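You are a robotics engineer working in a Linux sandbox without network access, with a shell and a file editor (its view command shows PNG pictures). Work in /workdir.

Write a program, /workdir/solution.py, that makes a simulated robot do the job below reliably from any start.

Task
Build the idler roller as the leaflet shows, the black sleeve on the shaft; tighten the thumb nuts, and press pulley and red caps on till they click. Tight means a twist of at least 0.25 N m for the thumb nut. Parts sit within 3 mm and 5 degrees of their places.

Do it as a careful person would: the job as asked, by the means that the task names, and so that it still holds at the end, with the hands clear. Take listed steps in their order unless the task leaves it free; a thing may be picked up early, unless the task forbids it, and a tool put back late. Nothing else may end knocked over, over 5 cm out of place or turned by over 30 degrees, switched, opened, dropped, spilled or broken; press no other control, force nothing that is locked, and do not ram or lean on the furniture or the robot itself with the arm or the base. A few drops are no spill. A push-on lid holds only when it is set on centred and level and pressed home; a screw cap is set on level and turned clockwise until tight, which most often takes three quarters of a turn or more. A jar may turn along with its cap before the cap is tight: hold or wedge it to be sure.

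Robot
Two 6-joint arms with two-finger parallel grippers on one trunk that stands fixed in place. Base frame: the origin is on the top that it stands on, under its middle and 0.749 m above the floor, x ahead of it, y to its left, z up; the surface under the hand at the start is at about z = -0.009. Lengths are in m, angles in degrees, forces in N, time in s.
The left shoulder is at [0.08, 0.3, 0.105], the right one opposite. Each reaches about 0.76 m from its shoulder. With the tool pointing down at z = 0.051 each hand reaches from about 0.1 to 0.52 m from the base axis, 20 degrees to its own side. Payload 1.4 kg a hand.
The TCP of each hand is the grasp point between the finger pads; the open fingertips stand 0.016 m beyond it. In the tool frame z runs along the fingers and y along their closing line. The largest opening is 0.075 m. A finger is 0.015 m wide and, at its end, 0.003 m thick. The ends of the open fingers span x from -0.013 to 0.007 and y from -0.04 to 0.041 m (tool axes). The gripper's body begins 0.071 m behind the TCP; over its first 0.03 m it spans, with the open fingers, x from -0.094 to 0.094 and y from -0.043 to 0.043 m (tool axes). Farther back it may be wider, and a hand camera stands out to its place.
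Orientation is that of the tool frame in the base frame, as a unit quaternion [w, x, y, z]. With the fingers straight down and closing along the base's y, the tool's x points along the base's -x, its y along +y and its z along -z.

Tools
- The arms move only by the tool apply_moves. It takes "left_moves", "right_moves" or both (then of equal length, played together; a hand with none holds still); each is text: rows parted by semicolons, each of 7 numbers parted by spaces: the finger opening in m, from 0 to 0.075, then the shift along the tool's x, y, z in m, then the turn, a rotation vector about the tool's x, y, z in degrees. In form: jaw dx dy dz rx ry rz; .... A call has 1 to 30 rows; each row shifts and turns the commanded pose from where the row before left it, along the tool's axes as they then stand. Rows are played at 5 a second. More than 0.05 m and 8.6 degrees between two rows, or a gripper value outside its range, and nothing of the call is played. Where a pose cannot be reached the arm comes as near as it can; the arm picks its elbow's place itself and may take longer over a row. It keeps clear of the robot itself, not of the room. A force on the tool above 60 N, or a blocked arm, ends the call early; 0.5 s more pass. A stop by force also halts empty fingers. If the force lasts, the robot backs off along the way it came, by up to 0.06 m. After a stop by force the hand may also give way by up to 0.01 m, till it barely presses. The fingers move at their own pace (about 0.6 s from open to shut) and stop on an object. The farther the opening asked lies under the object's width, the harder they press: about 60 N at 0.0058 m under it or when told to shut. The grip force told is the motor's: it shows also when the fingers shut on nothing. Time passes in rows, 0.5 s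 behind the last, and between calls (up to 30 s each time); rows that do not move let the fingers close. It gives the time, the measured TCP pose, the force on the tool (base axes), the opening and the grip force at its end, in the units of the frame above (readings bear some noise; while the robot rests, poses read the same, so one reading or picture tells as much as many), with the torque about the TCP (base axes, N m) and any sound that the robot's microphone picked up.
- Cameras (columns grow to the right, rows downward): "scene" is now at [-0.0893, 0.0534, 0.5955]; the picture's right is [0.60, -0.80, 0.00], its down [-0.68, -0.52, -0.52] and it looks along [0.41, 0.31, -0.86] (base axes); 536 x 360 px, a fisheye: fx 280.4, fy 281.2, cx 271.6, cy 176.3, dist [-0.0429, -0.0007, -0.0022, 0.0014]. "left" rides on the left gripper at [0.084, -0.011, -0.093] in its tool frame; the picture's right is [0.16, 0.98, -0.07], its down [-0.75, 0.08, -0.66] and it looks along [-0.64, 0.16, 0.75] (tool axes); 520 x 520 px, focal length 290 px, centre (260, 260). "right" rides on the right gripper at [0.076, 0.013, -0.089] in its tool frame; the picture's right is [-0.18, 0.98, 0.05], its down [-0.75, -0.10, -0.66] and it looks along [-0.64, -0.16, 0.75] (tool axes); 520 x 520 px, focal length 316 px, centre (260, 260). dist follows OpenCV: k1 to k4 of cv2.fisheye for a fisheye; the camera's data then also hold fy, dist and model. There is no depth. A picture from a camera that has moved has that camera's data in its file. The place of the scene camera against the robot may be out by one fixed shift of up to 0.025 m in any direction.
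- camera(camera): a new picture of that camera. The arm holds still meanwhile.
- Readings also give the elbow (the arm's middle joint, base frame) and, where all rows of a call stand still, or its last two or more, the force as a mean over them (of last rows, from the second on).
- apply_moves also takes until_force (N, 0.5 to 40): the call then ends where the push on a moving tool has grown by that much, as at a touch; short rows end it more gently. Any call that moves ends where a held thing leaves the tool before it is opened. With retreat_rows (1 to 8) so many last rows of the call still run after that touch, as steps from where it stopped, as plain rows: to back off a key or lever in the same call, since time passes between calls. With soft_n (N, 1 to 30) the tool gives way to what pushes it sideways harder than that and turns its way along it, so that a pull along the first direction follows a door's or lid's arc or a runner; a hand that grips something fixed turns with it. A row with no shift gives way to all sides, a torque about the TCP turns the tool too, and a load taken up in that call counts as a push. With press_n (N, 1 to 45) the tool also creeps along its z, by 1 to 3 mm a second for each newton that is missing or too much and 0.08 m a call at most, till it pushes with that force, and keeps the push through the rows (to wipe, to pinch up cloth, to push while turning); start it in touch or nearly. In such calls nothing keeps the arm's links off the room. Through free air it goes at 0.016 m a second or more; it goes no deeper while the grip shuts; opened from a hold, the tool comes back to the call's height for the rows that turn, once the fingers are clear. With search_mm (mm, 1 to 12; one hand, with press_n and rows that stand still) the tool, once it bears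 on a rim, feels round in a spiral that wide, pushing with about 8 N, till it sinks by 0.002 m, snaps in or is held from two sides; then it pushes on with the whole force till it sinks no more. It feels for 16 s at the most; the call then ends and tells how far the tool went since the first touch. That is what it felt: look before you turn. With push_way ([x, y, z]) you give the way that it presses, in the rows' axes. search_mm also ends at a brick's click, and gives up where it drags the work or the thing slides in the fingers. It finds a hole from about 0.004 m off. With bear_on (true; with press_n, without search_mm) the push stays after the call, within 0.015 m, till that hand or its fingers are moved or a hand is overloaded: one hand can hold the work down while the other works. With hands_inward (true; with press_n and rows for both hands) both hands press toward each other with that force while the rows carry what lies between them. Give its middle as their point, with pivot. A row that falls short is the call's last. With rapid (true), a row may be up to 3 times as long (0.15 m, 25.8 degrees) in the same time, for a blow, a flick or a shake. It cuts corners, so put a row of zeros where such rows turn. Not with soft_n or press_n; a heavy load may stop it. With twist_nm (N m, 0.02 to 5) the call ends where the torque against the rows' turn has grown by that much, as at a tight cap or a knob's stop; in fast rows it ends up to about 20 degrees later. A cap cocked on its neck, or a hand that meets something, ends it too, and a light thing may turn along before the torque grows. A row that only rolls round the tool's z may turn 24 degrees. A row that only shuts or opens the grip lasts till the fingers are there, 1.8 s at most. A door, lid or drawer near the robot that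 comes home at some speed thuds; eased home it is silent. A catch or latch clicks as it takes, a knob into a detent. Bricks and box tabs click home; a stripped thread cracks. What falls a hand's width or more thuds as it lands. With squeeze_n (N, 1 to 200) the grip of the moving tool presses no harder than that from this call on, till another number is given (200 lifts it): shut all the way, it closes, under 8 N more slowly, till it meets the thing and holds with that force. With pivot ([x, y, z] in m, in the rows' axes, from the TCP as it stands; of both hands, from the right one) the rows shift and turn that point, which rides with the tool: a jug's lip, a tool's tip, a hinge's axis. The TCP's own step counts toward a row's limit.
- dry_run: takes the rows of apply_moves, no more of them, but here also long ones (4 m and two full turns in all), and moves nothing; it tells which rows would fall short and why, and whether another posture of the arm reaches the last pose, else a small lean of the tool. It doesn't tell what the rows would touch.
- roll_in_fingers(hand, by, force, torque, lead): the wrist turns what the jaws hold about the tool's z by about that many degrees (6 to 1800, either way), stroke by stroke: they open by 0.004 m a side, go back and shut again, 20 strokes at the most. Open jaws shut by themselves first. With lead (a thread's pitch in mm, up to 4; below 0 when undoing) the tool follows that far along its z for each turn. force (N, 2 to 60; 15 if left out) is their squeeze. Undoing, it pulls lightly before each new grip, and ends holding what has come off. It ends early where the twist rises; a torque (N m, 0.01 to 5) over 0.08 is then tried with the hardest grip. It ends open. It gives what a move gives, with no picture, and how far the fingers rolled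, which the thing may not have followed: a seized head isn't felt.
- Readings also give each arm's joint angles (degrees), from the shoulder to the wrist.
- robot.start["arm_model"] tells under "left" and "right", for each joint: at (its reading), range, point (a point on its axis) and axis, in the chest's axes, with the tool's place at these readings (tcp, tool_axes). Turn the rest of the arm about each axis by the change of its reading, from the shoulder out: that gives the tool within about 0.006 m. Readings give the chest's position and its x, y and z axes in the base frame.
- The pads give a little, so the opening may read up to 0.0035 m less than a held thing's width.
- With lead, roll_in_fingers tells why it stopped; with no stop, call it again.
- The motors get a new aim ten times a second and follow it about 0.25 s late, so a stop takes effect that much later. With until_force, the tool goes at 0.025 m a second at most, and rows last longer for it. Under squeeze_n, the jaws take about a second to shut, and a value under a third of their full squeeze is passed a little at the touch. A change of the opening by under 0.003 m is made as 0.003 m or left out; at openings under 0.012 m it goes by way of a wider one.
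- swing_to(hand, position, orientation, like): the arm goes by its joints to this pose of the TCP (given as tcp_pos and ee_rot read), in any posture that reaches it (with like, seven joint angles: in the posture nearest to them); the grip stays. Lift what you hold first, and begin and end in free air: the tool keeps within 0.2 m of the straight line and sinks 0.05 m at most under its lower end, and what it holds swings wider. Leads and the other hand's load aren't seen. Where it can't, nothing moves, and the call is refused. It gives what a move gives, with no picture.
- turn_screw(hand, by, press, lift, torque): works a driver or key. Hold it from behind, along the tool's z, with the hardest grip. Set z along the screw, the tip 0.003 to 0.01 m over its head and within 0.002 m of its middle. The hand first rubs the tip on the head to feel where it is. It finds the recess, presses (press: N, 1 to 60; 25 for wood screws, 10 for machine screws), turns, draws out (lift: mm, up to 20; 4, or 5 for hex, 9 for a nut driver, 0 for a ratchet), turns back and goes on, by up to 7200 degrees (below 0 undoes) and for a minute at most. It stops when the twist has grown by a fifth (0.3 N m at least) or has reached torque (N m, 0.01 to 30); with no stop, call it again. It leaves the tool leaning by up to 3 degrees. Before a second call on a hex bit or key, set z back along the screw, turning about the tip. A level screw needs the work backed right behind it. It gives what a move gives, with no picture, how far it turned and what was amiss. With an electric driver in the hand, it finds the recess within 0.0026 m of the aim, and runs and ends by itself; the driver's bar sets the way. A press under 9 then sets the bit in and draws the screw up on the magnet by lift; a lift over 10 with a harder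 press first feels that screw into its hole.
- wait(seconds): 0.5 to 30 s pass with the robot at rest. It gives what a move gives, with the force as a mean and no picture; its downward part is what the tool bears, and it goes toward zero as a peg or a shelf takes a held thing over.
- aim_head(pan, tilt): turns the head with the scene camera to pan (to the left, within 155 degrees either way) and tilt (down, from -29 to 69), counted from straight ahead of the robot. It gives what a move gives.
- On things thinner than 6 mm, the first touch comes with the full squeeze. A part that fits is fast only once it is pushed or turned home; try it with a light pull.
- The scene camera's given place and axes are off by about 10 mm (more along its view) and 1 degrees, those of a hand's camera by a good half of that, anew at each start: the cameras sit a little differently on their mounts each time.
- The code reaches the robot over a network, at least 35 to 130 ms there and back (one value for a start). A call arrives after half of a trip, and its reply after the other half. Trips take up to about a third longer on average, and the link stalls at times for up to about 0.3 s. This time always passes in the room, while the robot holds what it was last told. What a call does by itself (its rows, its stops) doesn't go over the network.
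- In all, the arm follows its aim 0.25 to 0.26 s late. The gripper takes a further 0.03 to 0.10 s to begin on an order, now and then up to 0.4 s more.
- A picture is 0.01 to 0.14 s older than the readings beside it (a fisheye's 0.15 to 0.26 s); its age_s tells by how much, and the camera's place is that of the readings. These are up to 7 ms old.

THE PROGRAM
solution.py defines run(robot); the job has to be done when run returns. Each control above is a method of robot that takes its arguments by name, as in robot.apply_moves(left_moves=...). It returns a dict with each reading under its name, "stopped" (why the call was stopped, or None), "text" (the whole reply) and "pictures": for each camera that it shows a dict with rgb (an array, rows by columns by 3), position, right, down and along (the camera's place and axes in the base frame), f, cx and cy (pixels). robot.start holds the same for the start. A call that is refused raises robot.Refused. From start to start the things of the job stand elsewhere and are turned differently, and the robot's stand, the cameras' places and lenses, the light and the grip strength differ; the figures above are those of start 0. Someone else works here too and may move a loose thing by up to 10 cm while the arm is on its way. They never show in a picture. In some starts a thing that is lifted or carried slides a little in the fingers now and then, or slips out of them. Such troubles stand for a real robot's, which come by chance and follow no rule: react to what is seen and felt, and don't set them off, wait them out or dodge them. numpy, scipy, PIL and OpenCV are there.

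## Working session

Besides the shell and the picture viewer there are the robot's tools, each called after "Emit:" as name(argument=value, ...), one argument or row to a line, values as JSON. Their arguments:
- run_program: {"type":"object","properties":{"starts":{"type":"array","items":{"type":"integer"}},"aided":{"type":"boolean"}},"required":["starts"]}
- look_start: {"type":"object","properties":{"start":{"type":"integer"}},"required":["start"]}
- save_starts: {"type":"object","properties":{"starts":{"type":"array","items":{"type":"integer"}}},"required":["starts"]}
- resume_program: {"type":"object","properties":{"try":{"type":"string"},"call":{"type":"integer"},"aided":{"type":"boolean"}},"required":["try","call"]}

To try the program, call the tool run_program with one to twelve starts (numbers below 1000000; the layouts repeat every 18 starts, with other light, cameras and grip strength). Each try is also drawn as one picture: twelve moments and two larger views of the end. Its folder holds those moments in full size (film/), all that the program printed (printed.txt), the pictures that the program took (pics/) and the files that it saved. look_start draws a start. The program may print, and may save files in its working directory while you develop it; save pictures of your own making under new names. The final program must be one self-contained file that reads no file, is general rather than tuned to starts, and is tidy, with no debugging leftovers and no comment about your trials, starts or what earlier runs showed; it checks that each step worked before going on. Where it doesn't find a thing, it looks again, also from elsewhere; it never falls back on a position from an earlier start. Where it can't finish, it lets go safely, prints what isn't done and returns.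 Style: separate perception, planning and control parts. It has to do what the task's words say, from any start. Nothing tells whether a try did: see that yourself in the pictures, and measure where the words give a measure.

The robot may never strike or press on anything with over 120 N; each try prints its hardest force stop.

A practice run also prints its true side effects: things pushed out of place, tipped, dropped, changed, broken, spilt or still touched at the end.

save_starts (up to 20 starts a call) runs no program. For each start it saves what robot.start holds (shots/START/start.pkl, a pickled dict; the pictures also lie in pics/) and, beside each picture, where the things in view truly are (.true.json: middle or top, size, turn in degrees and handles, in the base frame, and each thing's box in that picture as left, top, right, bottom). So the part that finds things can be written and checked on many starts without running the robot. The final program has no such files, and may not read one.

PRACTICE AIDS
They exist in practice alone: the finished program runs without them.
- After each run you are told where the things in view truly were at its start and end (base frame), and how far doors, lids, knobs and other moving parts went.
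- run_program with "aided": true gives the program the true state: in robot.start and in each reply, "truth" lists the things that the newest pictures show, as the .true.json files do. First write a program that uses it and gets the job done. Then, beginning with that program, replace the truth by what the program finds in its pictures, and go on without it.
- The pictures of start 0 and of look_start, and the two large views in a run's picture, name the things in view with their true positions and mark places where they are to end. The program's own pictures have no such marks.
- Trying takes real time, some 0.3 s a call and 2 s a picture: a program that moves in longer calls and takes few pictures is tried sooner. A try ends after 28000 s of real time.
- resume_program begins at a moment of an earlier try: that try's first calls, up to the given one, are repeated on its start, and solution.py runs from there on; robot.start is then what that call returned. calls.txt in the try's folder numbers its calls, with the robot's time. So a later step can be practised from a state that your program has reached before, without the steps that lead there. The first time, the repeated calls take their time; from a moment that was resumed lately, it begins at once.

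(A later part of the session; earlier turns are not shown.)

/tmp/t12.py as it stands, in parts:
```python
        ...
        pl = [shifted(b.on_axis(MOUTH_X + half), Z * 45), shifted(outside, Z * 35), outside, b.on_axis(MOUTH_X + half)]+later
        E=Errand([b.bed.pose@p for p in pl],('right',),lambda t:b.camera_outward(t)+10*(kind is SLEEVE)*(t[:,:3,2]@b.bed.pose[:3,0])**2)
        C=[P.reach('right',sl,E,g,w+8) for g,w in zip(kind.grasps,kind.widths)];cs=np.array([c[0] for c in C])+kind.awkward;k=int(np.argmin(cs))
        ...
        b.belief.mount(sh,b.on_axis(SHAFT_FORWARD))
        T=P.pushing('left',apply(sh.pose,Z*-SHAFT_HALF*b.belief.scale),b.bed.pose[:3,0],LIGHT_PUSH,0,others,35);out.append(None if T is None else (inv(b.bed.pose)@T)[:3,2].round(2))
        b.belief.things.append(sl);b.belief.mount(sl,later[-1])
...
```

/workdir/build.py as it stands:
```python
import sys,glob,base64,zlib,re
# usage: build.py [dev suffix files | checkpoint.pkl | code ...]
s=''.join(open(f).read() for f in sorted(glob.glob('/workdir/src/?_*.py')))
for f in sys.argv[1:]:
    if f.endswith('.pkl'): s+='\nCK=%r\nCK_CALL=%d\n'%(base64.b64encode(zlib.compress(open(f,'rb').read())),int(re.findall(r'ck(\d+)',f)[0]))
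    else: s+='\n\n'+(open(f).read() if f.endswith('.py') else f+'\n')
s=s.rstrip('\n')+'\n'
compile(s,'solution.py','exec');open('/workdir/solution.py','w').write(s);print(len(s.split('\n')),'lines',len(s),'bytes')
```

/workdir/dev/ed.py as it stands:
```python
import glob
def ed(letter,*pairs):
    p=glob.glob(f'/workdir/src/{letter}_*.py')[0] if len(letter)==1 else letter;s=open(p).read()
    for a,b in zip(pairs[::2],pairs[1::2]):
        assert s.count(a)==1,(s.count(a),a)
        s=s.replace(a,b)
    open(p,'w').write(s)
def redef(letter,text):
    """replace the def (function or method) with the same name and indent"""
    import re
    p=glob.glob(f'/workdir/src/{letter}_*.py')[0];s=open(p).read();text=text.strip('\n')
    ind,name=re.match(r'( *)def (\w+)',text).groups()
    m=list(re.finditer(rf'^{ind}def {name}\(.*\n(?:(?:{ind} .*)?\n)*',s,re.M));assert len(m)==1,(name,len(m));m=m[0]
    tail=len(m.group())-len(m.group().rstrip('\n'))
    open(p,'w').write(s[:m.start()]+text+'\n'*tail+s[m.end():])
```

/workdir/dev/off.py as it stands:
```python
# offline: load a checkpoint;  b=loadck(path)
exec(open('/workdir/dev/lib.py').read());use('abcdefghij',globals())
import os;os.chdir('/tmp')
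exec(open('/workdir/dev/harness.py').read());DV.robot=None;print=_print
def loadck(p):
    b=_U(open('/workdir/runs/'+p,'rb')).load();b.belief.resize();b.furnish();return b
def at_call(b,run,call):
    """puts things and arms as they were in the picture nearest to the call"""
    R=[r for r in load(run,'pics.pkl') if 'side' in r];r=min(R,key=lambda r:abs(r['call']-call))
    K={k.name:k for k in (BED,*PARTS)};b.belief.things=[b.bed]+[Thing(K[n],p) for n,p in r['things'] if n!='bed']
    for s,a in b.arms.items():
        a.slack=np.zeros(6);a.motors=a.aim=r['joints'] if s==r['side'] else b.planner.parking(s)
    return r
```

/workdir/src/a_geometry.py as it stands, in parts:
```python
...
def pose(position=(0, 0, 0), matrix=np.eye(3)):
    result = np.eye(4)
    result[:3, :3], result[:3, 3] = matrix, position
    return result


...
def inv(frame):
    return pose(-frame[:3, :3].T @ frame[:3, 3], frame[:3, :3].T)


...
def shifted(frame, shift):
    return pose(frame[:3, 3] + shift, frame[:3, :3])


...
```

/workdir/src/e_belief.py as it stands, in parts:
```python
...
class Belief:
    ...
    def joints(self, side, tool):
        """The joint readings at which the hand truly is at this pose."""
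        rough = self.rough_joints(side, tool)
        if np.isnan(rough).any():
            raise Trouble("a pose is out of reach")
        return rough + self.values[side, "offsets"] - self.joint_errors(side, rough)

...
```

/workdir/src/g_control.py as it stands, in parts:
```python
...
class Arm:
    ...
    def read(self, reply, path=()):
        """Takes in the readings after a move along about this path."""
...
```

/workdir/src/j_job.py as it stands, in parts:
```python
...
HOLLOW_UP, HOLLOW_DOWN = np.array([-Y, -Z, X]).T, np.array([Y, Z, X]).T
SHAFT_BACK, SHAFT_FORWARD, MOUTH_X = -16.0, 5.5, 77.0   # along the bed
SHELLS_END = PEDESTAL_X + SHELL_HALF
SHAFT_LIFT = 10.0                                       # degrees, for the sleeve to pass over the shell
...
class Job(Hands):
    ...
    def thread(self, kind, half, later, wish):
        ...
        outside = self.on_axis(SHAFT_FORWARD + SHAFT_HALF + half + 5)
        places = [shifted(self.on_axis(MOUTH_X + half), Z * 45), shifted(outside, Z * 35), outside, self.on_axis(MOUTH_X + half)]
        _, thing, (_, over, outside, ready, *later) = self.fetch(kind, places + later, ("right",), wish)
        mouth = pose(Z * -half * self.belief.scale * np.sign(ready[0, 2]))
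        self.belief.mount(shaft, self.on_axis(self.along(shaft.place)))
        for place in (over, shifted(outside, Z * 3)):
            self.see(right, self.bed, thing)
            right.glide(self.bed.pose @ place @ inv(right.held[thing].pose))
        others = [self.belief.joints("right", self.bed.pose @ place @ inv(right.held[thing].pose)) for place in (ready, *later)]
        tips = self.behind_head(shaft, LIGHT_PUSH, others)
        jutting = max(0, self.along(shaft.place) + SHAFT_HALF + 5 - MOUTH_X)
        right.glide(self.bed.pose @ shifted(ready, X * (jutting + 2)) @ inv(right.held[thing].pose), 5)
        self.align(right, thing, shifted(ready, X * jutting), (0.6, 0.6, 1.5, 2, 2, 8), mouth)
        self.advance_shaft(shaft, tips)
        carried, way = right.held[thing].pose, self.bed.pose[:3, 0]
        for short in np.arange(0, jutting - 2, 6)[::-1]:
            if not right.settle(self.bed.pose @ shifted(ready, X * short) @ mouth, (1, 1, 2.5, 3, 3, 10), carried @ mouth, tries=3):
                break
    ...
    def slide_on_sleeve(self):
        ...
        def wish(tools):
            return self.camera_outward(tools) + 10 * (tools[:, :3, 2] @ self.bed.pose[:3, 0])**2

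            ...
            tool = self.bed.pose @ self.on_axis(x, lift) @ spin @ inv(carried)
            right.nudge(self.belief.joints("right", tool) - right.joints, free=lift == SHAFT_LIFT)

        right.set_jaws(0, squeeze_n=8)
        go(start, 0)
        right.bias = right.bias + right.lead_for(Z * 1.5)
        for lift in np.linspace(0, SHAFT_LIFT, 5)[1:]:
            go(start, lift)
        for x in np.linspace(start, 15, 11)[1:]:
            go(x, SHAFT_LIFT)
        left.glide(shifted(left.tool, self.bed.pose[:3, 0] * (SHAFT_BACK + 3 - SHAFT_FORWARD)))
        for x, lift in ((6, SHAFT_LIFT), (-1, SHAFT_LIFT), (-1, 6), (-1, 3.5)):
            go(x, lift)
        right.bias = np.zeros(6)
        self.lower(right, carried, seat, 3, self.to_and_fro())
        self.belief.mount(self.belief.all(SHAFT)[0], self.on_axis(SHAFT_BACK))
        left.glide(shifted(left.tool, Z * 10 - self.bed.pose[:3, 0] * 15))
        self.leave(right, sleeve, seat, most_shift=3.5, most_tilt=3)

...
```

```bash
cd /workdir && cat > /tmp/e4.py <<'E'
exec(open('/workdir/dev/ed.py').read())
ed('j','SHAFT_BACK, SHAFT_FORWARD, MOUTH_X = -16.0,','SHAFT_BACK, SHAFT_FORWARD, MOUTH_X = -20.0,',
'''        others = [self.belief.joints("right", self.bed.pose @ place @ inv(right.held[thing].pose)) for place in (ready, *later)]
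''','''        room = X * (SHAFT_FORWARD - SHAFT_BACK)     # which the left hand gives before the right one comes near
        others = [self.belief.joints("right", self.bed.pose @ shifted(place, room) @ inv(right.held[thing].pose)) for place in later]
''',
'10 * (tools[:, :3, 2] @ self.bed.pose[:3, 0])**2','40 * (tools[:, :3, 2] @ self.bed.pose[:3, 0] + 0.35)**2',
'np.linspace(start, 15, 11)','np.linspace(start, 22, 11)',
'for x, lift in ((6, SHAFT_LIFT),','for x, lift in ((14, SHAFT_LIFT), (6, SHAFT_LIFT),')
E
python /tmp/e4.py; sed -i "s/\*35)@C/*25.5)@C/; s/others,35/others,25.5/; s/+10\*(kind is SLEEVE)\*(t\[:,:3,2\]@b.bed.pose\[:3,0\])/+40*(kind is SLEEVE)*(t[:,:3,2]@b.bed.pose[:3,0]+.35)/" /tmp/t12.py; for g in "1 2 3 9 10" "4 12 14 16 17 6"; do python /tmp/t12.py $g & done; wait; cat src/e_*
```

```text
4 [326.  88.] -93 ('sleeve', 3, np.float64(0.4), 10) [ 0.77  0.28 -0.57] ('pulley', 28, np.float64(0.5), 10) [ 0.91  0.   -0.42] [ 0.85  0.15 -0.5 ] [-0.72 -0.26 -0.64]
12 [ 244. -216.] -106 ('sleeve', 3, np.float64(1.9), 12) [ 0.81 -0.14 -0.57] ('pulley', 28, np.float64(2.3), 12) [ 0.85 -0.15 -0.5 ] [ 0.85 -0.15 -0.5 ] [-0.56 -0.1  -0.82]
14 [ 316. -181.] -89 ('sleeve', 3, np.float64(0.6), 10) [ 0.75 -0.43 -0.5 ] ('pulley', 28, np.float64(0.7), 10) [ 0.75 -0.43 -0.5 ] [ 0.78 -0.45 -0.42] [-0.56 -0.1  -0.82]
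16 [375. 105.] -148 ('sleeve', 3, np.float64(0.7), 8) [ 0.43  0.75 -0.5 ] ('pulley', 28, np.float64(0.5), 9) [ 0.41  0.71 -0.57] [ 0.41  0.71 -0.57] [-0.66  0.56 -0.5 ]
17 [348. 167.] -107 ('sleeve', 2, np.float64(2.1), 5) [ 0.75  0.43 -0.5 ] ('pulley', 28, np.float64(0.5), 8) [ 0.63  0.11 -0.77] [ 0.84  0.48 -0.26] [-0.63 -0.53 -0.57]
6 [366.  25.] -115 ('sleeve', 3, np.float64(0.4), 10) [ 0.85  0.15 -0.5 ] ('pulley', 28, np.float64(0.5), 10) [ 0.85  0.15 -0.5 ] [ 0.89  0.16 -0.42] [-0.66 -0.56 -0.5 ]
1 [309. 326.] -73 ('sleeve', 12, np.float64(15.3), 1) [ 0.47 -0.17 -0.87] ('pulley', 26, np.float64(1.6), 8) [ 0.64  0.   -0.77] [ 0.81  0.47 -0.34] [-0.77  0.   -0.64]
2 [ 368. -163.] -103 ('sleeve', 3, np.float64(0.5), 14) [ 0.81 -0.14 -0.57] ('pulley', 28, np.float64(0.6), 11) [ 0.89 -0.16 -0.42] [ 0.93 -0.16 -0.34] [-0.64  0.   -0.77]
3 [278.  95.] -83 ('sleeve', 3, np.float64(0.4), 13) [ 0.66 -0.24 -0.71] ('pulley', 28, np.float64(0.5), 11) [ 0.6  -0.22 -0.77] [ 0.77  0.28 -0.57] [-0.7  -0.12 -0.71]
9 [375. 140.] -119 ('sleeve', 2, np.float64(2.0), 4) [ 0.66  0.56 -0.5 ] ('pulley', 28, np.float64(0.5), 8) [ 0.75  0.43 -0.5 ] [ 0.75  0.43 -0.5 ] [-0.53 -0.63 -0.57]
10 [307. 174.] -91 ('sleeve', 3, np.float64(1.1), 8) [ 0.71  0.   -0.71] ('pulley', 28, np.float64(0.5), 9) [ 0.64  0.   -0.77] [ 0.89  0.16 -0.42] [-0.63 -0.53 -0.57]
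# ======================================================================================
# Perception: what is believed about the arms and the things
# ======================================================================================

LINK_MASSES = ((1, (0, 0, 130), 1.2), (2, (120, 0, 55), 0.9), (3, (20, 0, -65), 0.85), (5, (0, 0, -80), 0.8))
USUAL_TORQUES = np.array([0, 8, 5.5, 0, 0, 0])
SAG = np.array([0, 0.06, 0.11, 0.42, 0.94, 0])     # degrees for each N m that the readings miss
STIFFNESS = np.radians([72, 80, 72, 14, 10, 10])    # N m for each degree that a joint is off its aim


def weight_torques(side, joints):
    frames, torques = link_frames(side, joints), np.zeros(6)
    for link, point, mass in LINK_MASSES:
        rise = np.degrees(jacobian(side, joints, apply(frames[link], point))[2, :link + 1])
        torques[:link + 1] -= rise * mass * 9.81e-3
    return torques


@dataclass(eq=False)
class Thing:
    kind: Kind
    pose: np.ndarray
    place: np.ndarray | None = None     # on the bed, once it is built in
    support: float = 0.0                # of its last fit

    @property
    def middle(self):
        return apply(self.pose, self.kind.shape.middle)

    @property
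    def solid(self):
        return self.kind.shape, self.pose


class Belief:
    """A Kalman filter over the arms' errors, the kit's size, the table's height and the things' poses."""

    WOBBLE = 0.12   # error of a joint that changes as the joint turns

    def __init__(self):
        self.covariance, self.slots, self.values, self.things = np.zeros((0, 0)), {}, {}, []
        for side in SIDES:
            self.add((side, "offsets"), np.zeros(6), spread((2.5, 2, 2), (2.5, 2.5, 3)))
            self.add((side, "wobble"), np.zeros(6), spread(self.WOBBLE, self.WOBBLE))
            self.add((side, "base"), pose(arm_base(side), rot(Y * -1.2)), spread(4, (0.2, 0.4, 0.1)))
            self.add((side, "hand"), np.eye(4), spread(1.2, 0.4))
        self.add("scale", np.array([0.975]), [[0.035**2]])
        self.add("table", np.array([-5.0]), [[6.0**2]])
        self.resize()
        self.bed = Thing(BED, np.eye(4))

    @property
    def scale(self):
        return self.values["scale"][0]

    @property
    def table(self):
        return self.values["table"][0]

    def all(self, kind):
        return [thing for thing in self.things if thing.kind is kind]

    def loose(self, kinds=PARTS):
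        return [thing for thing in self.things if thing.kind in kinds and thing.place is None]

    def resize(self):
        for kind in (BED, *PARTS):
            kind.resize(self.scale)

    def add(self, key, value, covariance):
        size = len(self.covariance)
        self.slots[key], self.values[key] = slice(size, size + len(covariance)), value
        self.covariance = block_diag(self.covariance, covariance)

    def joint_errors(self, side, joints):
        return (self.values[side, "offsets"] + self.values[side, "wobble"]
                + SAG * (weight_torques(side, joints) - USUAL_TORQUES))

    def stand(self, side):
        return self.values[side, "base"] @ pose(-arm_base(side))

    def tool(self, side, joints):
        """Where the hand truly is at these joint readings."""
        return self.stand(side) @ forward(side, joints + self.joint_errors(side, joints)) @ self.values[side, "hand"]

    def rough_joints(self, side, tools):
        nominal = inv(self.stand(side)) @ tools @ inv(self.values[side, "hand"])
        return inverse(side, nominal) - self.values[side, "offsets"]

    def joints(self, side, tool):
        """The joint readings at which the hand truly is at this pose."""
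        rough = self.rough_joints(side, tool)
        if np.isnan(rough).any():
            raise Trouble("a pose is out of reach")
        return rough + self.values[side, "offsets"] - self.joint_errors(side, rough)

    def levers(self, side, joints, point):
        """The joints' torques (N m) for each newton of a force at this point of the hand."""
        stand = self.stand(side)
        slopes = jacobian(side, joints + self.joint_errors(side, joints), apply(inv(stand), point))
        return np.degrees(stand[:3, :3] @ slopes[:3]) / 1000

    def arm_moved(self, side, travel):
        slot, kept = self.slots[side, "wobble"], np.exp(-travel / 10)
        self.values[side, "wobble"] *= kept
        self.covariance[slot] *= kept[:, None]
        self.covariance[:, slot] *= kept
        self.covariance[slot, slot] += np.diag(self.WOBBLE**2 * (1 - kept**2))

    def put(self, thing, frame, doubt=spread(40, 20)):
        """Forgets where the thing was."""
        if thing not in self.slots:
            self.add(thing, None, doubt)
        if thing not in self.things:
            self.things.append(thing)
        thing.pose, thing.place, slot = frame, None, self.slots[thing]
        self.covariance[slot] = self.covariance[:, slot] = 0
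        self.covariance[slot, slot] = doubt

    def shake(self, thing, shift, yaw):
        """The thing may have slid over the table by about this much."""
        slot = self.slots[thing]
        self.covariance[slot, slot] += spread((shift, shift, 0), (0, 0, yaw))

    def mount(self, thing, place):
        """From now on the thing goes with the bed."""
        thing.pose, thing.place = self.bed.pose @ place, place

    def matrix(self, slopes):
        result = np.zeros((len(next(iter(slopes.values()))), len(self.covariance)))
        for key, slope in slopes.items():
            result[:, self.slots[key]] = slope
        return result

    def doubt(self, slopes):
        return slopes @ self.covariance @ slopes.T

    def learn(self, slopes, before, change, after=0):
        """A quantity with these slopes and the covariance before is now changed, with the one after."""
        gain = self.covariance @ slopes.T @ np.linalg.inv(before)
        self.covariance -= gain @ (before - after) @ gain.T
        self.covariance = (self.covariance + self.covariance.T) / 2
        step = gain @ change
        for key, slot in self.slots.items():
            if isinstance(key, Thing):
                key.pose = key.kind.nearest(moved(key.pose, step[slot]), key.pose)
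            elif self.values[key].ndim == 2:
                self.values[key] = moved(self.values[key], step[slot])
            else:
                self.values[key] = self.values[key] + step[slot]
        for thing in self.things:
            if thing.place is not None:
                self.mount(thing, thing.place)
        if abs(self.scale - BED.shape.scale) > 0.0004:
            self.resize()

    def constrain(self, slopes, change, noise):
        slopes = self.matrix(slopes)
        self.learn(slopes, self.doubt(slopes) + noise, change)

    def lay(self, thing, resting, height_doubt, tilt_doubt):
        """The thing has the height over the table and the tilt of this resting pose."""
        self.constrain({thing: np.eye(6)[2:5], "table": [[-1], [0], [0]]}, difference(resting, thing.pose)[2:5],
                       block_diag(height_doubt**2, tilt_doubt[3:5, 3:5]))

    def tie(self, thing, place, doubt):
        """The thing is about at this place on the bed."""
        self.put(thing, self.bed.pose @ place)
        self.constrain({thing: np.eye(6), self.bed: -lever(thing.pose, self.bed.pose)}, np.zeros(6), doubt)

    def hand_slopes(self, side, joints, frame):
        """How the place of a pose, as reckoned through this arm, depends on the arm's errors."""
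        tool, by_joints = self.tool(side, joints), jacobian(side, joints + self.values[side, "offsets"], frame[:3, 3])
        return {(side, "offsets"): -by_joints, (side, "wobble"): -by_joints,
                (side, "base"): -lever(frame, self.values[side, "base"]),
                (side, "hand"): -lever(frame, tool) @ np.kron(np.eye(2), tool[:3, :3])}

    def sight(self, side, joints, eye, thing):
        """Slopes and covariance of the pose at which a hand camera should see the thing."""
        ray = np.r_[thing.pose[:3, 3] - eye, 0, 0, 0][:, None]
        slopes = self.matrix({**self.hand_slopes(side, joints, thing.pose), thing: np.eye(6),
                              "scale": -ray / self.scale})
        return slopes, self.doubt(slopes) + ray @ ray.T * thing.kind.size_doubt**2 + spread(0.15, 12 / thing.kind.shape.radius)


class Eyes:
    """Takes pictures with the hand cameras and keeps the belief up to date."""

    def __init__(self, robot, belief):
        self.robot, self.belief, self.mounts, self.whites = robot, belief, {}, {}

    def shot(self, camera):
        return self.robot.camera(camera=camera)["pictures"][camera]

    def finger_picture(self, arm):
        """A picture with the stated camera pose in the tool frame."""
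        data = self.shot(arm.side)
        mount = inv(forward(arm.side, arm.motors)) @ camera_frame(data)
        return Picture(data["rgb"], data["f"], (data["cx"], data["cy"]), mount)

    def picture(self, arm):
        picture = self.finger_picture(arm)
        picture.white = self.whites[arm.side]
        self.locate(picture, arm)
        return picture

    def locate(self, picture, arm):
        tool = arm.tool
        picture.camera = tool @ self.mounts[arm.side]
        picture.blockers = [(hand_shape(arm.side, round(arm.width)), tool)]
        for thing, grip in arm.held.items():
            thing.pose = tool @ grip.pose

    def in_front_of(self, picture, thing):
        """The other things that may hide a part of this one."""
        def cone(other):
            return np.degrees(np.arcsin(min(1, other.kind.shape.radius / norm(other.middle - picture.eye))))

        return [other.solid for other in self.belief.things if other is not thing
                and angle(other.middle - picture.eye, thing.middle - picture.eye) < cone(other) + cone(thing)]

    def match(self, picture, thing, doubt, starts=()):
        """The thing's fit in the picture, if it is seen about where it is believed to be."""
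        def surprise(fit):
            change = difference(fit.pose, thing.pose)
            return change @ np.linalg.solve(doubt, change)

        blockers = self.in_front_of(picture, thing)
        across = np.cross(np.eye(3), unit(thing.middle - picture.eye))
        reach = min(45, 1.5 + 2.5 * np.sqrt(np.trace(across @ doubt[:3, :3] @ across.T)))
        fits = [refine(picture, thing.kind.shape, start, thing.pose, doubt, blockers) for start in starts]
        fit = max(fits or [track(picture, thing.kind, thing.pose, doubt, reach, blockers)],
                  key=lambda fit: fit.support - 0.004 * surprise(fit))
        return fit if surprise(fit) < 60 and plausible(picture, thing.kind, fit, blockers, 0.85) else None

    def follow(self, picture, arm, thing, *starts):
        """Whether a thing that is not in the hand is seen; if so, the belief learns from it."""
        slopes, doubt = self.belief.sight(arm.side, arm.joints, picture.eye, thing)
        fit = self.match(picture, thing, doubt, starts)
        if fit:
            thing.support = fit.support
            self.belief.learn(slopes, doubt, difference(fit.pose, thing.pose), fit.covariance)
            self.locate(picture, arm)
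        return fit

    def better_pose(self, picture, thing, fit):
        """Another pose of a loose thing, if one matches the picture clearly better than this fit does."""
        def merit(frame, support):
            # The gleams on a shell's back are easily taken for the edges of its hollow.
            return support - 0.14 * (kind is SHELL and frame[2, 1] < -0.5)

        kind, starts, doubt = thing.kind, [thing.pose], spread(4, (2, 2, 8))
        if kind is SHAFT:
            starts = [each @ pose(Z * slid) for each in (thing.pose, kind.reversed(thing.pose)) for slid in (0, 14, -14)]
        if kind is SHELL and abs(thing.pose[2, 2]) < 0.7:
            hollow_up = turned(thing.pose, swing(thing.pose[:3, 1], Z * np.sign(thing.pose[2, 1])), thing.middle)
            hollow_up = hollow_up if hollow_up[2, 1] < 0 else kind.reversed(hollow_up)
            starts = [kind.reversed(hollow_up)] + [turned(hollow_up, hollow_up[:3, 2] * roll, thing.middle) for roll in range(-24, 25, 12)]
        blockers = self.in_front_of(picture, thing)
        rivals = [track(picture, kind, start, doubt + spread(0, (0, 0, 8 * (merit(start, 0) < 0)), start), 8, blockers) for start in starts]
        best = max(rivals, key=lambda rival: merit(rival.pose, rival.support))
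        better = not fit or merit(best.pose, best.support) > merit(fit.pose, fit.support) + 0.07
        return best.pose if better and best.shown > 0.6 and plausible(picture, kind, best, blockers) else None

    def follow_held(self, picture, arm, thing):
        """Whether a held thing is seen; if so, its pose in the fingers is corrected."""
        tool = arm.tool
        axes = np.kron(np.eye(2), tool[:3, :3])
        doubt = axes @ arm.held[thing].covariance @ axes.T
        fit = self.match(picture, thing, doubt + spread(0.1, 0.2, tool))
        sliding = doubt + spread((3, 0.3, 3), (1, 8, 1), tool)
        slid = self.match(picture, thing, sliding)
        if slid and (not fit or slid.support > fit.support + 0.03):
            fit = slid
        if not fit or fit.support < 0.72:
            blockers = self.in_front_of(picture, thing)
            swung = max((track(picture, thing.kind, turned(thing.pose, tool[:3, 1] * tilt, thing.middle), sliding, 8, blockers)
                         for tilt in range(-36, 37, 12)), key=lambda each: each.support)
            if swung.support > (fit.support if fit else 0) + 0.08 and plausible(picture, thing.kind, swung, blockers):
                fit = swung
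        if fit:
            arm.held[thing] = Fit(inv(tool) @ fit.pose, axes.T @ fit.covariance @ axes)
            self.locate(picture, arm)
        return fit
```

```bash
cd /workdir && python build.py dev/harness.py "ATTEMPTS=5;QUIT=1" && python -m pyflakes solution.py 2>/dev/null | head -5; cat dev/sum.sh
```

```text
2804 lines 142857 bytes
# sum.sh runprefix : steps and troubles
for d in /workdir/runs/$1*; do echo "--- $(basename $d)"; grep -a "${G:-PRINT}\|PRINT\|   at \|LEG\|CRASH\|Error\|END\|>>\|REFUSED" $d/log.txt | sed 's/  */ /g; s/\[ /[/g; s/\. / /g; s/\.\]/]/g; s/^ *\([0-9]*\) [0-9.]* /\1 /' | cut -c1-${W:-200}; done
```

Emit:
run_program(
  starts=[54,55,57,59,61,64,66,67,68,69,70,71],
  aided=true,
)

```text
start 54: the program ran to its end; ended at 435 s after 328 calls; force stops 0; side effects: none; picture: runs/050_start54/film.png
truly, at the start (base frame, m): bearing bed middle [0.358, 0.183, 0.019], turned -113.0 degrees; bearing shell middle [0.32, 0.425, 0.001], turned -6.0 degrees; bearing shell middle [0.344, 0.379, 0.001], turned 172.0 degrees; idler shaft middle [0.486, 0.431, 0.009], turned -10.0 degrees; roller sleeve middle [0.429, 0.487, 0.013], turned -10.0 degrees; bearing cap middle [0.365, -0.065, 0.006], turned -115.0 degrees; bearing cap middle [0.339, -0.131, 0.006], turned -81.0 degrees; belt pulley middle [0.41, 0.386, 0.013], turned -10.0 degrees; nipple cap middle [0.313, -0.18, 0.001], turned -15.0 degrees; thumb nut middle [0.259, -0.026, 0.004], turned -122.0 degrees; thumb nut middle [0.241, -0.085, 0.004], turned 10.0 degrees; nipple cap middle [0.333, -0.218, 0.001], turned 136.0 degrees; thumb nut middle [0.219, -0.14, 0.004], turned -173.0 degrees; thumb nut middle [0.184, -0.203, 0.004], turned -82.0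 degrees; idler shaft tray middle [0.407, 0.443, 0.002], turned -100.0 degrees; idler cap tray middle [0.286, -0.131, -0.003], turned -105.0 degrees
truly, at the end (base frame, m): bearing bed middle [0.358, 0.183, 0.019], turned -113.0 degrees; bearing shell middle [0.379, 0.232, 0.017], turned 67.0 degrees; bearing shell middle [0.337, 0.134, 0.018], turned 67.0 degrees; bearing shell middle [0.32, 0.425, 0.001], turned -6.0 degrees; bearing shell middle [0.344, 0.379, 0.001], turned 172.0 degrees; idler shaft middle [0.365, 0.198, 0.027], turned -66.0 degrees; roller sleeve middle [0.358, 0.181, 0.029], turned -28.0 degrees; bearing cap middle [0.365, -0.065, 0.006], turned -115.0 degrees; bearing cap middle [0.339, -0.131, 0.006], turned -81.0 degrees; belt pulley middle [0.41, 0.386, 0.013], turned -10.0 degrees; thumb nut middle [0.259, -0.026, 0.004], turned -122.0 degrees; thumb nut middle [0.241, -0.085, 0.004], turned 10.0 degrees; thumb nut middle [0.219, -0.14, 0.004], turned -173.0 degrees; thumb nut middle [0.184, -0.203, 0.004], turned -82.0 degrees; idler shaft tray middle [0.407, 0.443, 0.002], turned -100.0 degrees; idler roller leaflet middle [0.621, 0.136, 0.123], turned -103.0 degrees

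start 55: the program ran to its end; ended at 2388 s after 1458 calls; force stops 0; side effects: none; picture: runs/050_start55/film.png
truly, at the start (base frame, m): bearing bed middle [0.316, 0.326, 0.021], turned 106.0 degrees; bearing shell middle [0.116, 0.632, 0.002], turned 108.0 degrees; bearing shell middle [0.134, 0.576, 0.002], turned 108.0 degrees; bearing shell middle [0.134, 0.529, 0.002], turned -150.0 degrees; bearing shell middle [0.181, 0.473, 0.002], turned -113.0 degrees; idler shaft middle [0.292, 0.597, 0.01], turned 18.0 degrees; roller sleeve middle [0.21, 0.623, 0.015], turned 18.0 degrees; bearing cap middle [0.345, 0.04, 0.007], turned -100.0 degrees; bearing cap middle [0.377, -0.06, 0.007], turned 120.0 degrees; belt pulley middle [0.243, 0.517, 0.015], turned 18.0 degrees; nipple cap middle [0.376, -0.14, 0.001], turned 142.0 degrees; thumb nut middle [0.261, 0.014, 0.005], turned 112.0 degrees; thumb nut middle [0.284, -0.032, 0.005], turned -132.0 degrees; thumb nut middle [0.292, -0.098, 0.005], turned -164.0 degrees; thumb nut middle [0.296, -0.142, 0.005], turned -115.0 degrees; idler roller leaflet middle [0.558, 0.267, 0.123], turned -81.0 degrees
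truly, at the end (base frame, m): bearing bed middle [0.314, 0.334, 0.021], turned 106.0 degrees; bearing shell middle [0.329, 0.28, 0.019], turned 106.0 degrees; bearing shell middle [0.298, 0.388, 0.019], turned 106.0 degrees; bearing shell middle [0.329, 0.28, 0.034], turned 106.0 degrees; bearing shell middle [0.298, 0.389, 0.034], turned 106.0 degrees; idler shaft middle [0.315, 0.33, 0.026], turned -164.0 degrees; roller sleeve middle [0.314, 0.334, 0.026], turned 16.0 degrees; bearing cap middle [0.329, 0.28, 0.039], turned -73.0 degrees; bearing cap middle [0.298, 0.389, 0.039], turned -74.0 degrees; belt pulley middle [0.336, 0.255, 0.026], turned -164.0 degrees; nipple cap middle [0.298, 0.389, 0.051], turned 58.0 degrees; thumb nut middle [0.356, 0.288, 0.049], turned -13.0 degrees; thumb nut middle [0.325, 0.397, 0.049], turned -149.0 degrees; nipple cap middle [0.329, 0.28, 0.051], turned -23.0 degrees; thumb nut middle [0.302, 0.272, 0.049], turned -155.0 degrees; thumb nut middle [0.271, 0.381, 0.049], turned -119.0 degrees

start 57: the program ran to its end; ended at 1014 s after 741 calls; force stops 0; side effects: none; picture: runs/050_start57/film.png
truly, at the start (base frame, m): bearing bed middle [0.276, 0.097, 0.026], turned -83.0 degrees; bearing shell middle [0.227, 0.342, 0.009], turned -143.0 degrees; bearing shell middle [0.236, 0.299, 0.009], turned 33.0 degrees; idler shaft middle [0.374, 0.372, 0.016], turned -3.0 degrees; roller sleeve middle [0.312, 0.421, 0.021], turned 177.0 degrees; bearing cap middle [0.357, -0.149, 0.014], turned -35.0 degrees; bearing cap middle [0.365, -0.218, 0.014], turned 114.0 degrees; belt pulley middle [0.304, 0.319, 0.021], turned -3.0 degrees; nipple cap middle [0.351, -0.29, 0.009], turned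 -134.0 degrees; thumb nut middle [0.241, -0.15, 0.012], turned -171.0 degrees; thumb nut middle [0.261, -0.209, 0.012], turned -86.0 degrees; nipple cap middle [0.429, -0.268, 0.009], turned 6.0 degrees; thumb nut middle [0.269, -0.272, 0.012], turned -3.0 degrees; thumb nut middle [0.254, -0.35, 0.012], turned -164.0 degrees; idler cap tray middle [0.324, -0.246, 0.006], turned -81.0 degrees; idler shaft tray middle [0.295, 0.375, 0.01], turned -93.0 degrees
truly, at the end (base frame, m): bearing bed middle [0.276, 0.097, 0.026], turned -83.0 degrees; bearing shell middle [0.269, 0.148, 0.024], turned 97.0 degrees; bearing shell middle [0.282, 0.045, 0.038], turned -83.0 degrees; bearing shell middle [0.269, 0.147, 0.039], turned 98.0 degrees; idler shaft middle [0.276, 0.092, 0.031], turned -173.0 degrees; roller sleeve middle [0.276, 0.096, 0.031], turned 7.0 degrees; bearing cap middle [0.357, -0.147, 0.014], turned -37.0 degrees; bearing cap middle [0.282, 0.044, 0.044], turned 98.0 degrees; belt pulley middle [0.286, 0.02, 0.031], turned -173.0 degrees; nipple cap middle [0.355, -0.284, 0.009], turned -135.0 degrees; thumb nut middle [0.246, -0.142, 0.012], turned -172.0 degrees; thumb nut middle [0.266, -0.202, 0.012], turned -86.0 degrees; nipple cap middle [0.433, -0.263, 0.009], turned 5.0 degrees; thumb nut middle [0.273, -0.265, 0.012], turned -4.0 degrees; thumb nut middle [0.256, -0.342, 0.012], turned -164.0 degrees; idler cap tray middle [0.328, -0.24, 0.006], turned -81.0 degrees

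start 59: the program ran to its end; ended at 2272 s after 1510 calls; force stops 0; side effects: none; picture: runs/050_start59/film.png
truly, at the start (base frame, m): bearing bed middle [0.328, 0.126, 0.019], turned -94.0 degrees; bearing shell middle [0.21, 0.345, 0.001], turned -104.0 degrees; idler shaft middle [0.393, 0.395, 0.009], turned -10.0 degrees; roller sleeve middle [0.336, 0.453, 0.013], turned -10.0 degrees; bearing cap middle [0.397, -0.064, 0.006], turned -58.0 degrees; bearing cap middle [0.452, -0.122, 0.006], turned 174.0 degrees; belt pulley middle [0.316, 0.35, 0.013], turned -10.0 degrees; nipple cap middle [0.422, -0.193, 0.0], turned 83.0 degrees; thumb nut middle [0.315, -0.108, 0.004], turned -114.0 degrees; thumb nut middle [0.341, -0.15, 0.004], turned 14.0 degrees; nipple cap middle [0.497, -0.197, 0.0], turned -50.0 degrees; thumb nut middle [0.345, -0.19, 0.004], turned 7.0 degrees; thumb nut middle [0.358, -0.23, 0.004], turned 99.0 degrees; idler shaft tray middle [0.314, 0.408, 0.002], turned -100.0 degrees; idler cap tray middle [0.394, -0.157, -0.003], turned -67.0 degrees; idler roller leaflet middle [0.613, 0.203, 0.123], turned -82.0 degrees
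truly, at the end (base frame, m): bearing bed middle [0.326, 0.123, 0.019], turned -95.0 degrees; bearing shell middle [0.322, 0.07, 0.017], turned 85.0 degrees; bearing shell middle [0.322, 0.069, 0.031], turned 85.0 degrees; bearing shell middle [0.331, 0.177, 0.031], turned -95.0 degrees; idler shaft middle [0.326, 0.119, 0.024], turned -5.0 degrees; roller sleeve middle [0.326, 0.123, 0.023], turned 175.0 degrees; bearing cap middle [0.322, 0.069, 0.037], turned -95.0 degrees; bearing cap middle [0.33, 0.177, 0.037], turned -95.0 degrees; belt pulley middle [0.32, 0.045, 0.024], turned 175.0 degrees; nipple cap middle [0.322, 0.069, 0.048], turned 66.0 degrees; thumb nut middle [0.348, 0.068, 0.046], turned -71.0 degrees; thumb nut middle [0.304, 0.179, 0.047], turned -95.0 degrees; nipple cap middle [0.33, 0.177, 0.048], turned 132.0 degrees; thumb nut middle [0.357, 0.175, 0.047], turned -120.0 degrees; thumb nut middle [0.295, 0.072, 0.046], turned 54.0 degrees; idler shaft tray middle [0.315, 0.408, 0.002], turned -100.0 degrees

start 61: the program ran to its end; ended at 2545 s after 1613 calls; force stops 0; side effects: idler dust1 is still touched; picture: runs/050_start61/film.png
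truly, at the start (base frame, m): bearing bed middle [0.337, 0.106, 0.023], turned -99.0 degrees; bearing shell middle [0.316, 0.57, 0.005], turned 68.0 degrees; bearing shell middle [0.295, 0.52, 0.005], turned 68.0 degrees; bearing shell middle [0.29, 0.455, 0.005], turned 5.0 degrees; bearing shell middle [0.242, 0.416, 0.005], turned 23.0 degrees; idler shaft middle [0.422, 0.44, 0.012], turned -22.0 degrees; roller sleeve middle [0.379, 0.507, 0.017], turned -22.0 degrees; bearing cap middle [0.375, -0.118, 0.01], turned 102.0 degrees; bearing cap middle [0.388, -0.197, 0.01], turned 120.0 degrees; belt pulley middle [0.339, 0.412, 0.017], turned -22.0 degrees; nipple cap middle [0.365, -0.267, 0.004], turned 48.0 degrees; thumb nut middle [0.294, -0.128, 0.008], turned -135.0 degrees; thumb nut middle [0.281, -0.207, 0.008], turned 16.0 degrees; nipple cap middle [0.407, -0.252, 0.004], turned -22.0 degrees; thumb nut middle [0.29, -0.251, 0.008], turned 37.0 degrees; thumb nut middle [0.307, -0.308, 0.008], turned 72.0 degrees
truly, at the end (base frame, m): bearing bed middle [0.328, 0.097, 0.023], turned -106.0 degrees; bearing shell middle [0.313, 0.046, 0.021], turned 74.0 degrees; bearing shell middle [0.313, 0.046, 0.035], turned -106.0 degrees; bearing shell middle [0.342, 0.148, 0.035], turned -106.0 degrees; idler shaft middle [0.326, 0.092, 0.027], turned -16.0 degrees; roller sleeve middle [0.328, 0.096, 0.027], turned 164.0 degrees; bearing cap middle [0.314, 0.046, 0.04], turned 74.0 degrees; bearing cap middle [0.342, 0.148, 0.04], turned -106.0 degrees; belt pulley middle [0.306, 0.022, 0.027], turned 164.0 degrees; nipple cap middle [0.314, 0.046, 0.051], turned 27.0 degrees; thumb nut middle [0.338, 0.039, 0.049], turned -172.0 degrees; thumb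 nut middle [0.288, 0.053, 0.049], turned 139.0 degrees; nipple cap middle [0.341, 0.148, 0.059], turned 97.0 degrees; thumb nut middle [0.368, 0.141, 0.05], turned -8.0 degrees; thumb nut middle [0.317, 0.155, 0.049], turned 18.0 degrees; idler roller leaflet middle [0.627, 0.099, 0.127], turned -92.0 degrees

start 64: the program ran to its end; ended at 319 s after 231 calls; force stops 0; side effects: none; picture: runs/050_start64/film.png
truly, at the start (base frame, m): bearing bed middle [0.302, 0.182, 0.021], turned -90.0 degrees; bearing shell middle [0.19, 0.532, 0.004], turned 74.0 degrees; bearing shell middle [0.215, 0.471, 0.004], turned 88.0 degrees; bearing shell middle [0.197, 0.428, 0.004], turned 78.0 degrees; bearing shell middle [0.189, 0.372, 0.004], turned 138.0 degrees; idler shaft middle [0.359, 0.439, 0.011], turned -2.0 degrees; roller sleeve middle [0.296, 0.487, 0.016], turned -2.0 degrees; bearing cap middle [0.402, -0.078, 0.009], turned 146.0 degrees; bearing cap middle [0.407, -0.136, 0.009], turned -52.0 degrees; belt pulley middle [0.291, 0.385, 0.016], turned -2.0 degrees; nipple cap middle [0.402, -0.209, 0.003], turned -179.0 degrees; thumb nut middle [0.3, -0.1, 0.007], turned 54.0 degrees; thumb nut middle [0.311, -0.135, 0.007], turned 135.0 degrees; nipple cap middle [0.478, -0.196, 0.003], turned -57.0 degrees; thumb nut middle [0.329, -0.18, 0.007], turned -26.0 degrees; thumb nut middle [0.336, -0.23, 0.007], turned -5.0 degrees
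truly, at the end (base frame, m): bearing bed middle [0.302, 0.182, 0.021], turned -90.0 degrees; idler shaft middle [0.302, 0.2, 0.026], turned 0.0 degrees; roller sleeve middle [0.296, 0.487, 0.016], turned -2.0 degrees; bearing cap middle [0.402, -0.078, 0.009], turned 146.0 degrees; bearing cap middle [0.407, -0.136, 0.009], turned -52.0 degrees; nipple cap middle [0.402, -0.209, 0.003], turned -179.0 degrees; thumb nut middle [0.3, -0.1, 0.007], turned 54.0 degrees; thumb nut middle [0.311, -0.135, 0.007], turned 135.0 degrees; thumb nut middle [0.329, -0.18, 0.007], turned -26.0 degrees; thumb nut middle [0.336, -0.23, 0.007], turned -5.0 degrees; idler roller leaflet middle [0.603, 0.099, 0.126], turned -79.0 degrees; idler shaft tray middle [0.281, 0.441, 0.005], turned -92.0 degrees; idler cap tray middle [0.376, -0.154, 0.0], turned -81.0 degrees

start 66: the program ran to its end; ended at 1318 s after 934 calls; force stops 0; side effects: none; picture: runs/050_start66/film.png
truly, at the start (base frame, m): bearing bed middle [0.243, -0.221, 0.025], turned -107.0 degrees; bearing shell middle [0.168, 0.14, 0.008], turned 84.0 degrees; bearing shell middle [0.195, 0.088, 0.007], turned 94.0 degrees; bearing shell middle [0.177, 0.04, 0.008], turned 67.0 degrees; bearing shell middle [0.22, -0.016, 0.008], turned -173.0 degrees; idler shaft middle [0.343, 0.072, 0.015], turned 4.0 degrees; roller sleeve middle [0.274, 0.113, 0.019], turned 4.0 degrees; bearing cap middle [0.274, -0.434, 0.012], turned 80.0 degrees; belt pulley middle [0.28, 0.011, 0.019], turned 4.0 degrees; thumb nut middle [0.186, -0.473, 0.01], turned 63.0 degrees; thumb nut middle [0.178, -0.527, 0.01], turned 162.0 degrees; thumb nut middle [0.147, -0.614, 0.01], turned -49.0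 degrees; idler roller leaflet middle [0.505, -0.395, 0.13], turned -94.0 degrees; idler shaft tray middle [0.264, 0.066, 0.008], turned -86.0 degrees; idler cap tray middle [0.23, -0.522, 0.003], turned -99.0 degrees
truly, at the end (base frame, m): bearing bed middle [0.242, -0.222, 0.025], turned -108.0 degrees; bearing shell middle [0.258, -0.172, 0.023], turned 72.0 degrees; bearing shell middle [0.258, -0.171, 0.037], turned 72.0 degrees; bearing shell middle [0.225, -0.272, 0.037], turned -108.0 degrees; idler shaft middle [0.24, -0.226, 0.03], turned -18.0 degrees; roller sleeve middle [0.242, -0.222, 0.029], turned 162.0 degrees; bearing cap middle [0.225, -0.272, 0.042], turned 72.0 degrees; bearing cap middle [0.258, -0.172, 0.042], turned -108.0 degrees; belt pulley middle [0.218, -0.295, 0.03], turned 162.0 degrees; thumb nut middle [0.198, -0.407, 0.01], turned 137.0 degrees; thumb nut middle [0.186, -0.473, 0.01], turned 63.0 degrees; thumb nut middle [0.25, -0.28, 0.051], turned -137.0 degrees; idler roller leaflet middle [0.512, -0.397, 0.13], turned -95.0 degrees; idler cap tray middle [0.23, -0.522, 0.003], turned -99.0 degrees; idler shaft tray middle [0.263, 0.066, 0.008], turned -86.0 degrees

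start 67: the program ran to its end; ended at 2492 s after 1504 calls; force stops 0; side effects: none; picture: runs/050_start67/film.png
truly, at the start (base frame, m): bearing bed middle [0.306, 0.054, 0.023], turned -99.0 degrees; bearing shell middle [0.323, 0.412, 0.005], turned 77.0 degrees; bearing shell middle [0.31, 0.358, 0.005], turned 77.0 degrees; bearing shell middle [0.291, 0.314, 0.005], turned 1.0 degrees; bearing shell middle [0.301, 0.241, 0.005], turned 45.0 degrees; idler shaft middle [0.452, 0.298, 0.012], turned -13.0 degrees; roller sleeve middle [0.397, 0.359, 0.017], turned -13.0 degrees; bearing cap middle [0.329, -0.202, 0.01], turned -83.0 degrees; bearing cap middle [0.348, -0.27, 0.01], turned 31.0 degrees; belt pulley middle [0.372, 0.256, 0.017], turned -13.0 degrees; nipple cap middle [0.324, -0.352, 0.004], turned -51.0 degrees; thumb nut middle [0.232, -0.19, 0.007], turned -7.0 degrees; thumb nut middle [0.23, -0.249, 0.007], turned 32.0 degrees; nipple cap middle [0.363, -0.329, 0.004], turned 64.0 degrees; thumb nut middle [0.223, -0.304, 0.007], turned -37.0 degrees; thumb nut middle [0.231, -0.37, 0.007], turned 8.0 degrees
truly, at the end (base frame, m): bearing bed middle [0.306, 0.053, 0.023], turned -99.0 degrees; bearing shell middle [0.314, 0.107, 0.021], turned 81.0 degrees; bearing shell middle [0.314, 0.107, 0.035], turned -99.0 degrees; roller sleeve middle [0.306, 0.054, 0.027], turned -9.0 degrees; bearing cap middle [0.297, -0.001, 0.04], turned -99.0 degrees; bearing cap middle [0.314, 0.106, 0.04], turned -99.0 degrees; belt pulley middle [0.294, -0.025, 0.028], turned -9.0 degrees; thumb nut middle [0.324, -0.004, 0.05], turned 124.0 degrees; thumb nut middle [0.341, 0.103, 0.05], turned -56.0 degrees;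 thumb nut middle [0.288, 0.111, 0.05], turned -109.0 degrees; thumb nut middle [0.271, 0.004, 0.05], turned -59.0 degrees; idler cap tray middle [0.296, -0.283, 0.001], turned -95.0 degrees; idler shaft tray middle [0.375, 0.317, 0.006], turned -103.0 degrees

start 68: the program ran to its end; ended at 2030 s after 1230 calls; force stops 0; side effects: none; picture: runs/050_start68/film.png
truly, at the start (base frame, m): bearing bed middle [0.314, -0.187, 0.021], turned -90.0 degrees; bearing shell middle [0.222, 0.218, 0.002], turned 93.0 degrees; bearing shell middle [0.225, 0.16, 0.002], turned 93.0 degrees; bearing shell middle [0.248, 0.108, 0.002], turned 99.0 degrees; bearing shell middle [0.241, 0.052, 0.002], turned 142.0 degrees; idler shaft middle [0.386, 0.14, 0.01], turned 3.0 degrees; roller sleeve middle [0.313, 0.186, 0.015], turned 3.0 degrees; bearing cap middle [0.387, -0.414, 0.007], turned 90.0 degrees; bearing cap middle [0.39, -0.482, 0.007], turned 83.0 degrees; belt pulley middle [0.317, 0.074, 0.015], turned 3.0 degrees; nipple cap middle [0.381, -0.531, 0.001], turned -118.0 degrees; thumb nut middle [0.283, -0.383, 0.004], turned -166.0 degrees; thumb nut middle [0.297, -0.441, 0.004], turned -39.0 degrees; nipple cap middle [0.41, -0.518, 0.001], turned -141.0 degrees; thumb nut middle [0.288, -0.523, 0.004], turned -145.0 degrees; thumb nut middle [0.281, -0.581, 0.004], turned -149.0 degrees
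truly, at the end (base frame, m): bearing bed middle [0.295, -0.177, 0.021], turned -112.0 degrees; bearing shell middle [0.316, -0.124, 0.019], turned -112.0 degrees; bearing shell middle [0.273, -0.231, 0.019], turned -112.0 degrees; bearing shell middle [0.315, -0.124, 0.034], turned 68.0 degrees; bearing shell middle [0.274, -0.231, 0.034], turned 68.0 degrees; idler shaft middle [0.293, -0.183, 0.026], turned -22.0 degrees; roller sleeve middle [0.294, -0.179, 0.026], turned 158.0 degrees; bearing cap middle [0.273, -0.231, 0.04], turned 68.0 degrees; bearing cap middle [0.315, -0.124, 0.04], turned 68.0 degrees; belt pulley middle [0.264, -0.256, 0.026], turned -22.0 degrees; thumb nut middle [0.342, -0.135, 0.049], turned 133.0 degrees; thumb nut middle [0.3, -0.241, 0.049], turned -166.0 degrees; thumb nut middle [0.247, -0.22, 0.049], turned 58.0 degrees; thumb nut middle [0.289, -0.114, 0.049], turned -171.0 degrees; idler cap tray middle [0.344, -0.476, -0.003], turned -90.0 degrees; idler shaft tray middle [0.301, 0.134, 0.003], turned -87.0 degrees

start 69: the program ran to its end; ended at 2351 s after 1508 calls; force stops 0; side effects: none; picture: runs/050_start69/film.png
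truly, at the start (base frame, m): bearing bed middle [0.326, 0.137, 0.029], turned -97.0 degrees; bearing shell middle [0.274, 0.387, 0.01], turned 148.0 degrees; bearing shell middle [0.277, 0.326, 0.01], turned -175.0 degrees; idler shaft middle [0.426, 0.41, 0.018], turned -7.0 degrees; roller sleeve middle [0.36, 0.468, 0.023], turned -7.0 degrees; bearing cap middle [0.397, -0.13, 0.015], turned 138.0 degrees; bearing cap middle [0.42, -0.187, 0.015], turned 104.0 degrees; belt pulley middle [0.346, 0.357, 0.023], turned -7.0 degrees; nipple cap middle [0.403, -0.261, 0.008], turned 45.0 degrees; thumb nut middle [0.299, -0.155, 0.012], turned -22.0 degrees; thumb nut middle [0.336, -0.175, 0.012], turned 160.0 degrees; nipple cap middle [0.459, -0.282, 0.008], turned -23.0 degrees; thumb nut middle [0.36, -0.241, 0.012], turned 167.0 degrees; thumb nut middle [0.348, -0.315, 0.012], turned 90.0 degrees; idler cap tray middle [0.387, -0.212, 0.005], turned -81.0 degrees; idler shaft tray middle [0.34, 0.419, 0.011], turned -97.0 degrees
truly, at the end (base frame, m): bearing bed middle [0.326, 0.136, 0.029], turned -97.0 degrees; bearing shell middle [0.333, 0.194, 0.027], turned 83.0 degrees; bearing shell middle [0.319, 0.079, 0.027], turned 83.0 degrees; bearing shell middle [0.319, 0.079, 0.042], turned 83.0 degrees; bearing shell middle [0.333, 0.194, 0.042], turned 83.0 degrees; idler shaft middle [0.325, 0.131, 0.034], turned 173.0 degrees; roller sleeve middle [0.326, 0.135, 0.034], turned -7.0 degrees; bearing cap middle [0.333, 0.193, 0.048], turned -97.0 degrees; bearing cap middle [0.319, 0.079, 0.048], turned -97.0 degrees; belt pulley middle [0.316, 0.052, 0.034], turned 173.0 degrees; nipple cap middle [0.319, 0.079, 0.06], turned 150.0 degrees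; thumb nut middle [0.348, 0.076, 0.058], turned 87.0 degrees; thumb nut middle [0.361, 0.191, 0.058], turned 54.0 degrees; nipple cap middle [0.333, 0.193, 0.06], turned 78.0 degrees; thumb nut middle [0.291, 0.082, 0.058], turned 115.0 degrees; thumb nut middle [0.304, 0.197, 0.057], turned 146.0 degrees

start 70: the program ran to its end; ended at 1911 s after 1309 calls; force stops 0; side effects: none; picture: runs/050_start70/film.png
truly, at the start (base frame, m): bearing bed middle [0.384, 0.113, 0.026], turned -148.0 degrees; bearing shell middle [0.596, 0.433, 0.007], turned 47.0 degrees; bearing shell middle [0.556, 0.391, 0.007], turned 47.0 degrees; bearing shell middle [0.519, 0.324, 0.007], turned 110.0 degrees; bearing shell middle [0.465, 0.307, 0.007], turned -31.0 degrees; idler shaft middle [0.651, 0.265, 0.015], turned -43.0 degrees; roller sleeve middle [0.633, 0.347, 0.02], turned -43.0 degrees; bearing cap middle [0.248, -0.085, 0.012], turned 68.0 degrees; bearing cap middle [0.22, -0.14, 0.012], turned -128.0 degrees; belt pulley middle [0.558, 0.269, 0.02], turned -43.0 degrees; thumb nut middle [0.193, -0.029, 0.01], turned 19.0 degrees; thumb nut middle [0.169, -0.056, 0.01], turned 64.0 degrees; thumb nut middle [0.124, -0.105, 0.01], turned -65.0 degrees; thumb nut middle [0.079, -0.165, 0.01], turned -35.0 degrees; idler shaft tray middle [0.589, 0.321, 0.008], turned -133.0 degrees; idler cap tray middle [0.185, -0.119, 0.003], turned -129.0 degrees
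truly, at the end (base frame, m): bearing bed middle [0.383, 0.112, 0.026], turned -148.0 degrees; bearing cap middle [0.43, 0.141, 0.044], turned -148.0 degrees; nipple cap middle [0.195, -0.198, 0.006], turned -44.0 degrees; thumb nut middle [0.445, 0.118, 0.054], turned -41.0 degrees; thumb nut middle [0.079, -0.165, 0.01], turned -35.0 degrees; idler cap tray middle [0.185, -0.119, 0.003], turned -129.0 degrees

start 71: the program ran to its end; ended at 2520 s after 1520 calls; force stops 0; side effects: none; picture: runs/050_start71/film.png
truly, at the start (base frame, m): bearing bed middle [0.347, 0.16, 0.028], turned -108.0 degrees; bearing shell middle [0.456, 0.59, 0.008], turned 74.0 degrees; bearing shell middle [0.439, 0.533, 0.008], turned 74.0 degrees; bearing shell middle [0.419, 0.473, 0.009], turned 121.0 degrees; bearing shell middle [0.419, 0.422, 0.009], turned -69.0 degrees; idler shaft middle [0.585, 0.461, 0.016], turned -16.0 degrees; roller sleeve middle [0.531, 0.529, 0.021], turned 164.0 degrees; bearing cap middle [0.25, -0.069, 0.013], turned -145.0 degrees; bearing cap middle [0.215, -0.108, 0.013], turned 29.0 degrees; belt pulley middle [0.498, 0.421, 0.021], turned -16.0 degrees; thumb nut middle [0.166, 0.012, 0.011], turned 56.0 degrees; thumb nut middle [0.15, -0.022, 0.011], turned 139.0 degrees; thumb nut middle [0.102, -0.066, 0.011], turned -151.0 degrees; thumb nut middle [0.092, -0.131, 0.011], turned 176.0 degrees; idler cap tray middle [0.173, -0.086, 0.003], turned -123.0 degrees; idler roller leaflet middle [0.59, 0.042, 0.13], turned -123.0 degrees
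truly, at the end (base frame, m): bearing bed middle [0.35, 0.168, 0.028], turned -108.0 degrees; bearing shell middle [0.367, 0.222, 0.025], turned 72.0 degrees; bearing shell middle [0.331, 0.113, 0.025], turned 72.0 degrees; bearing shell middle [0.332, 0.113, 0.041], turned 73.0 degrees; bearing shell middle [0.367, 0.222, 0.041], turned -108.0 degrees; idler shaft middle [0.348, 0.162, 0.033], turned -18.0 degrees; roller sleeve middle [0.349, 0.167, 0.032], turned -18.0 degrees; bearing cap middle [0.367, 0.222, 0.046], turned -108.0 degrees; bearing cap middle [0.331, 0.113, 0.046], turned 72.0 degrees; belt pulley middle [0.323, 0.087, 0.033], turned -18.0 degrees; thumb nut middle [0.304, 0.122, 0.056], turned 81.0 degrees; thumb nut middle [0.359, 0.104, 0.056], turned 140.0 degrees; nipple cap middle [0.367, 0.222, 0.058], turned -57.0 degrees; thumb nut middle [0.34, 0.231, 0.056], turned -35.0 degrees; thumb nut middle [0.395, 0.213, 0.056], turned 129.0 degrees; idler shaft tray middle [0.502, 0.484, 0.009], turned -106.0 degrees
```

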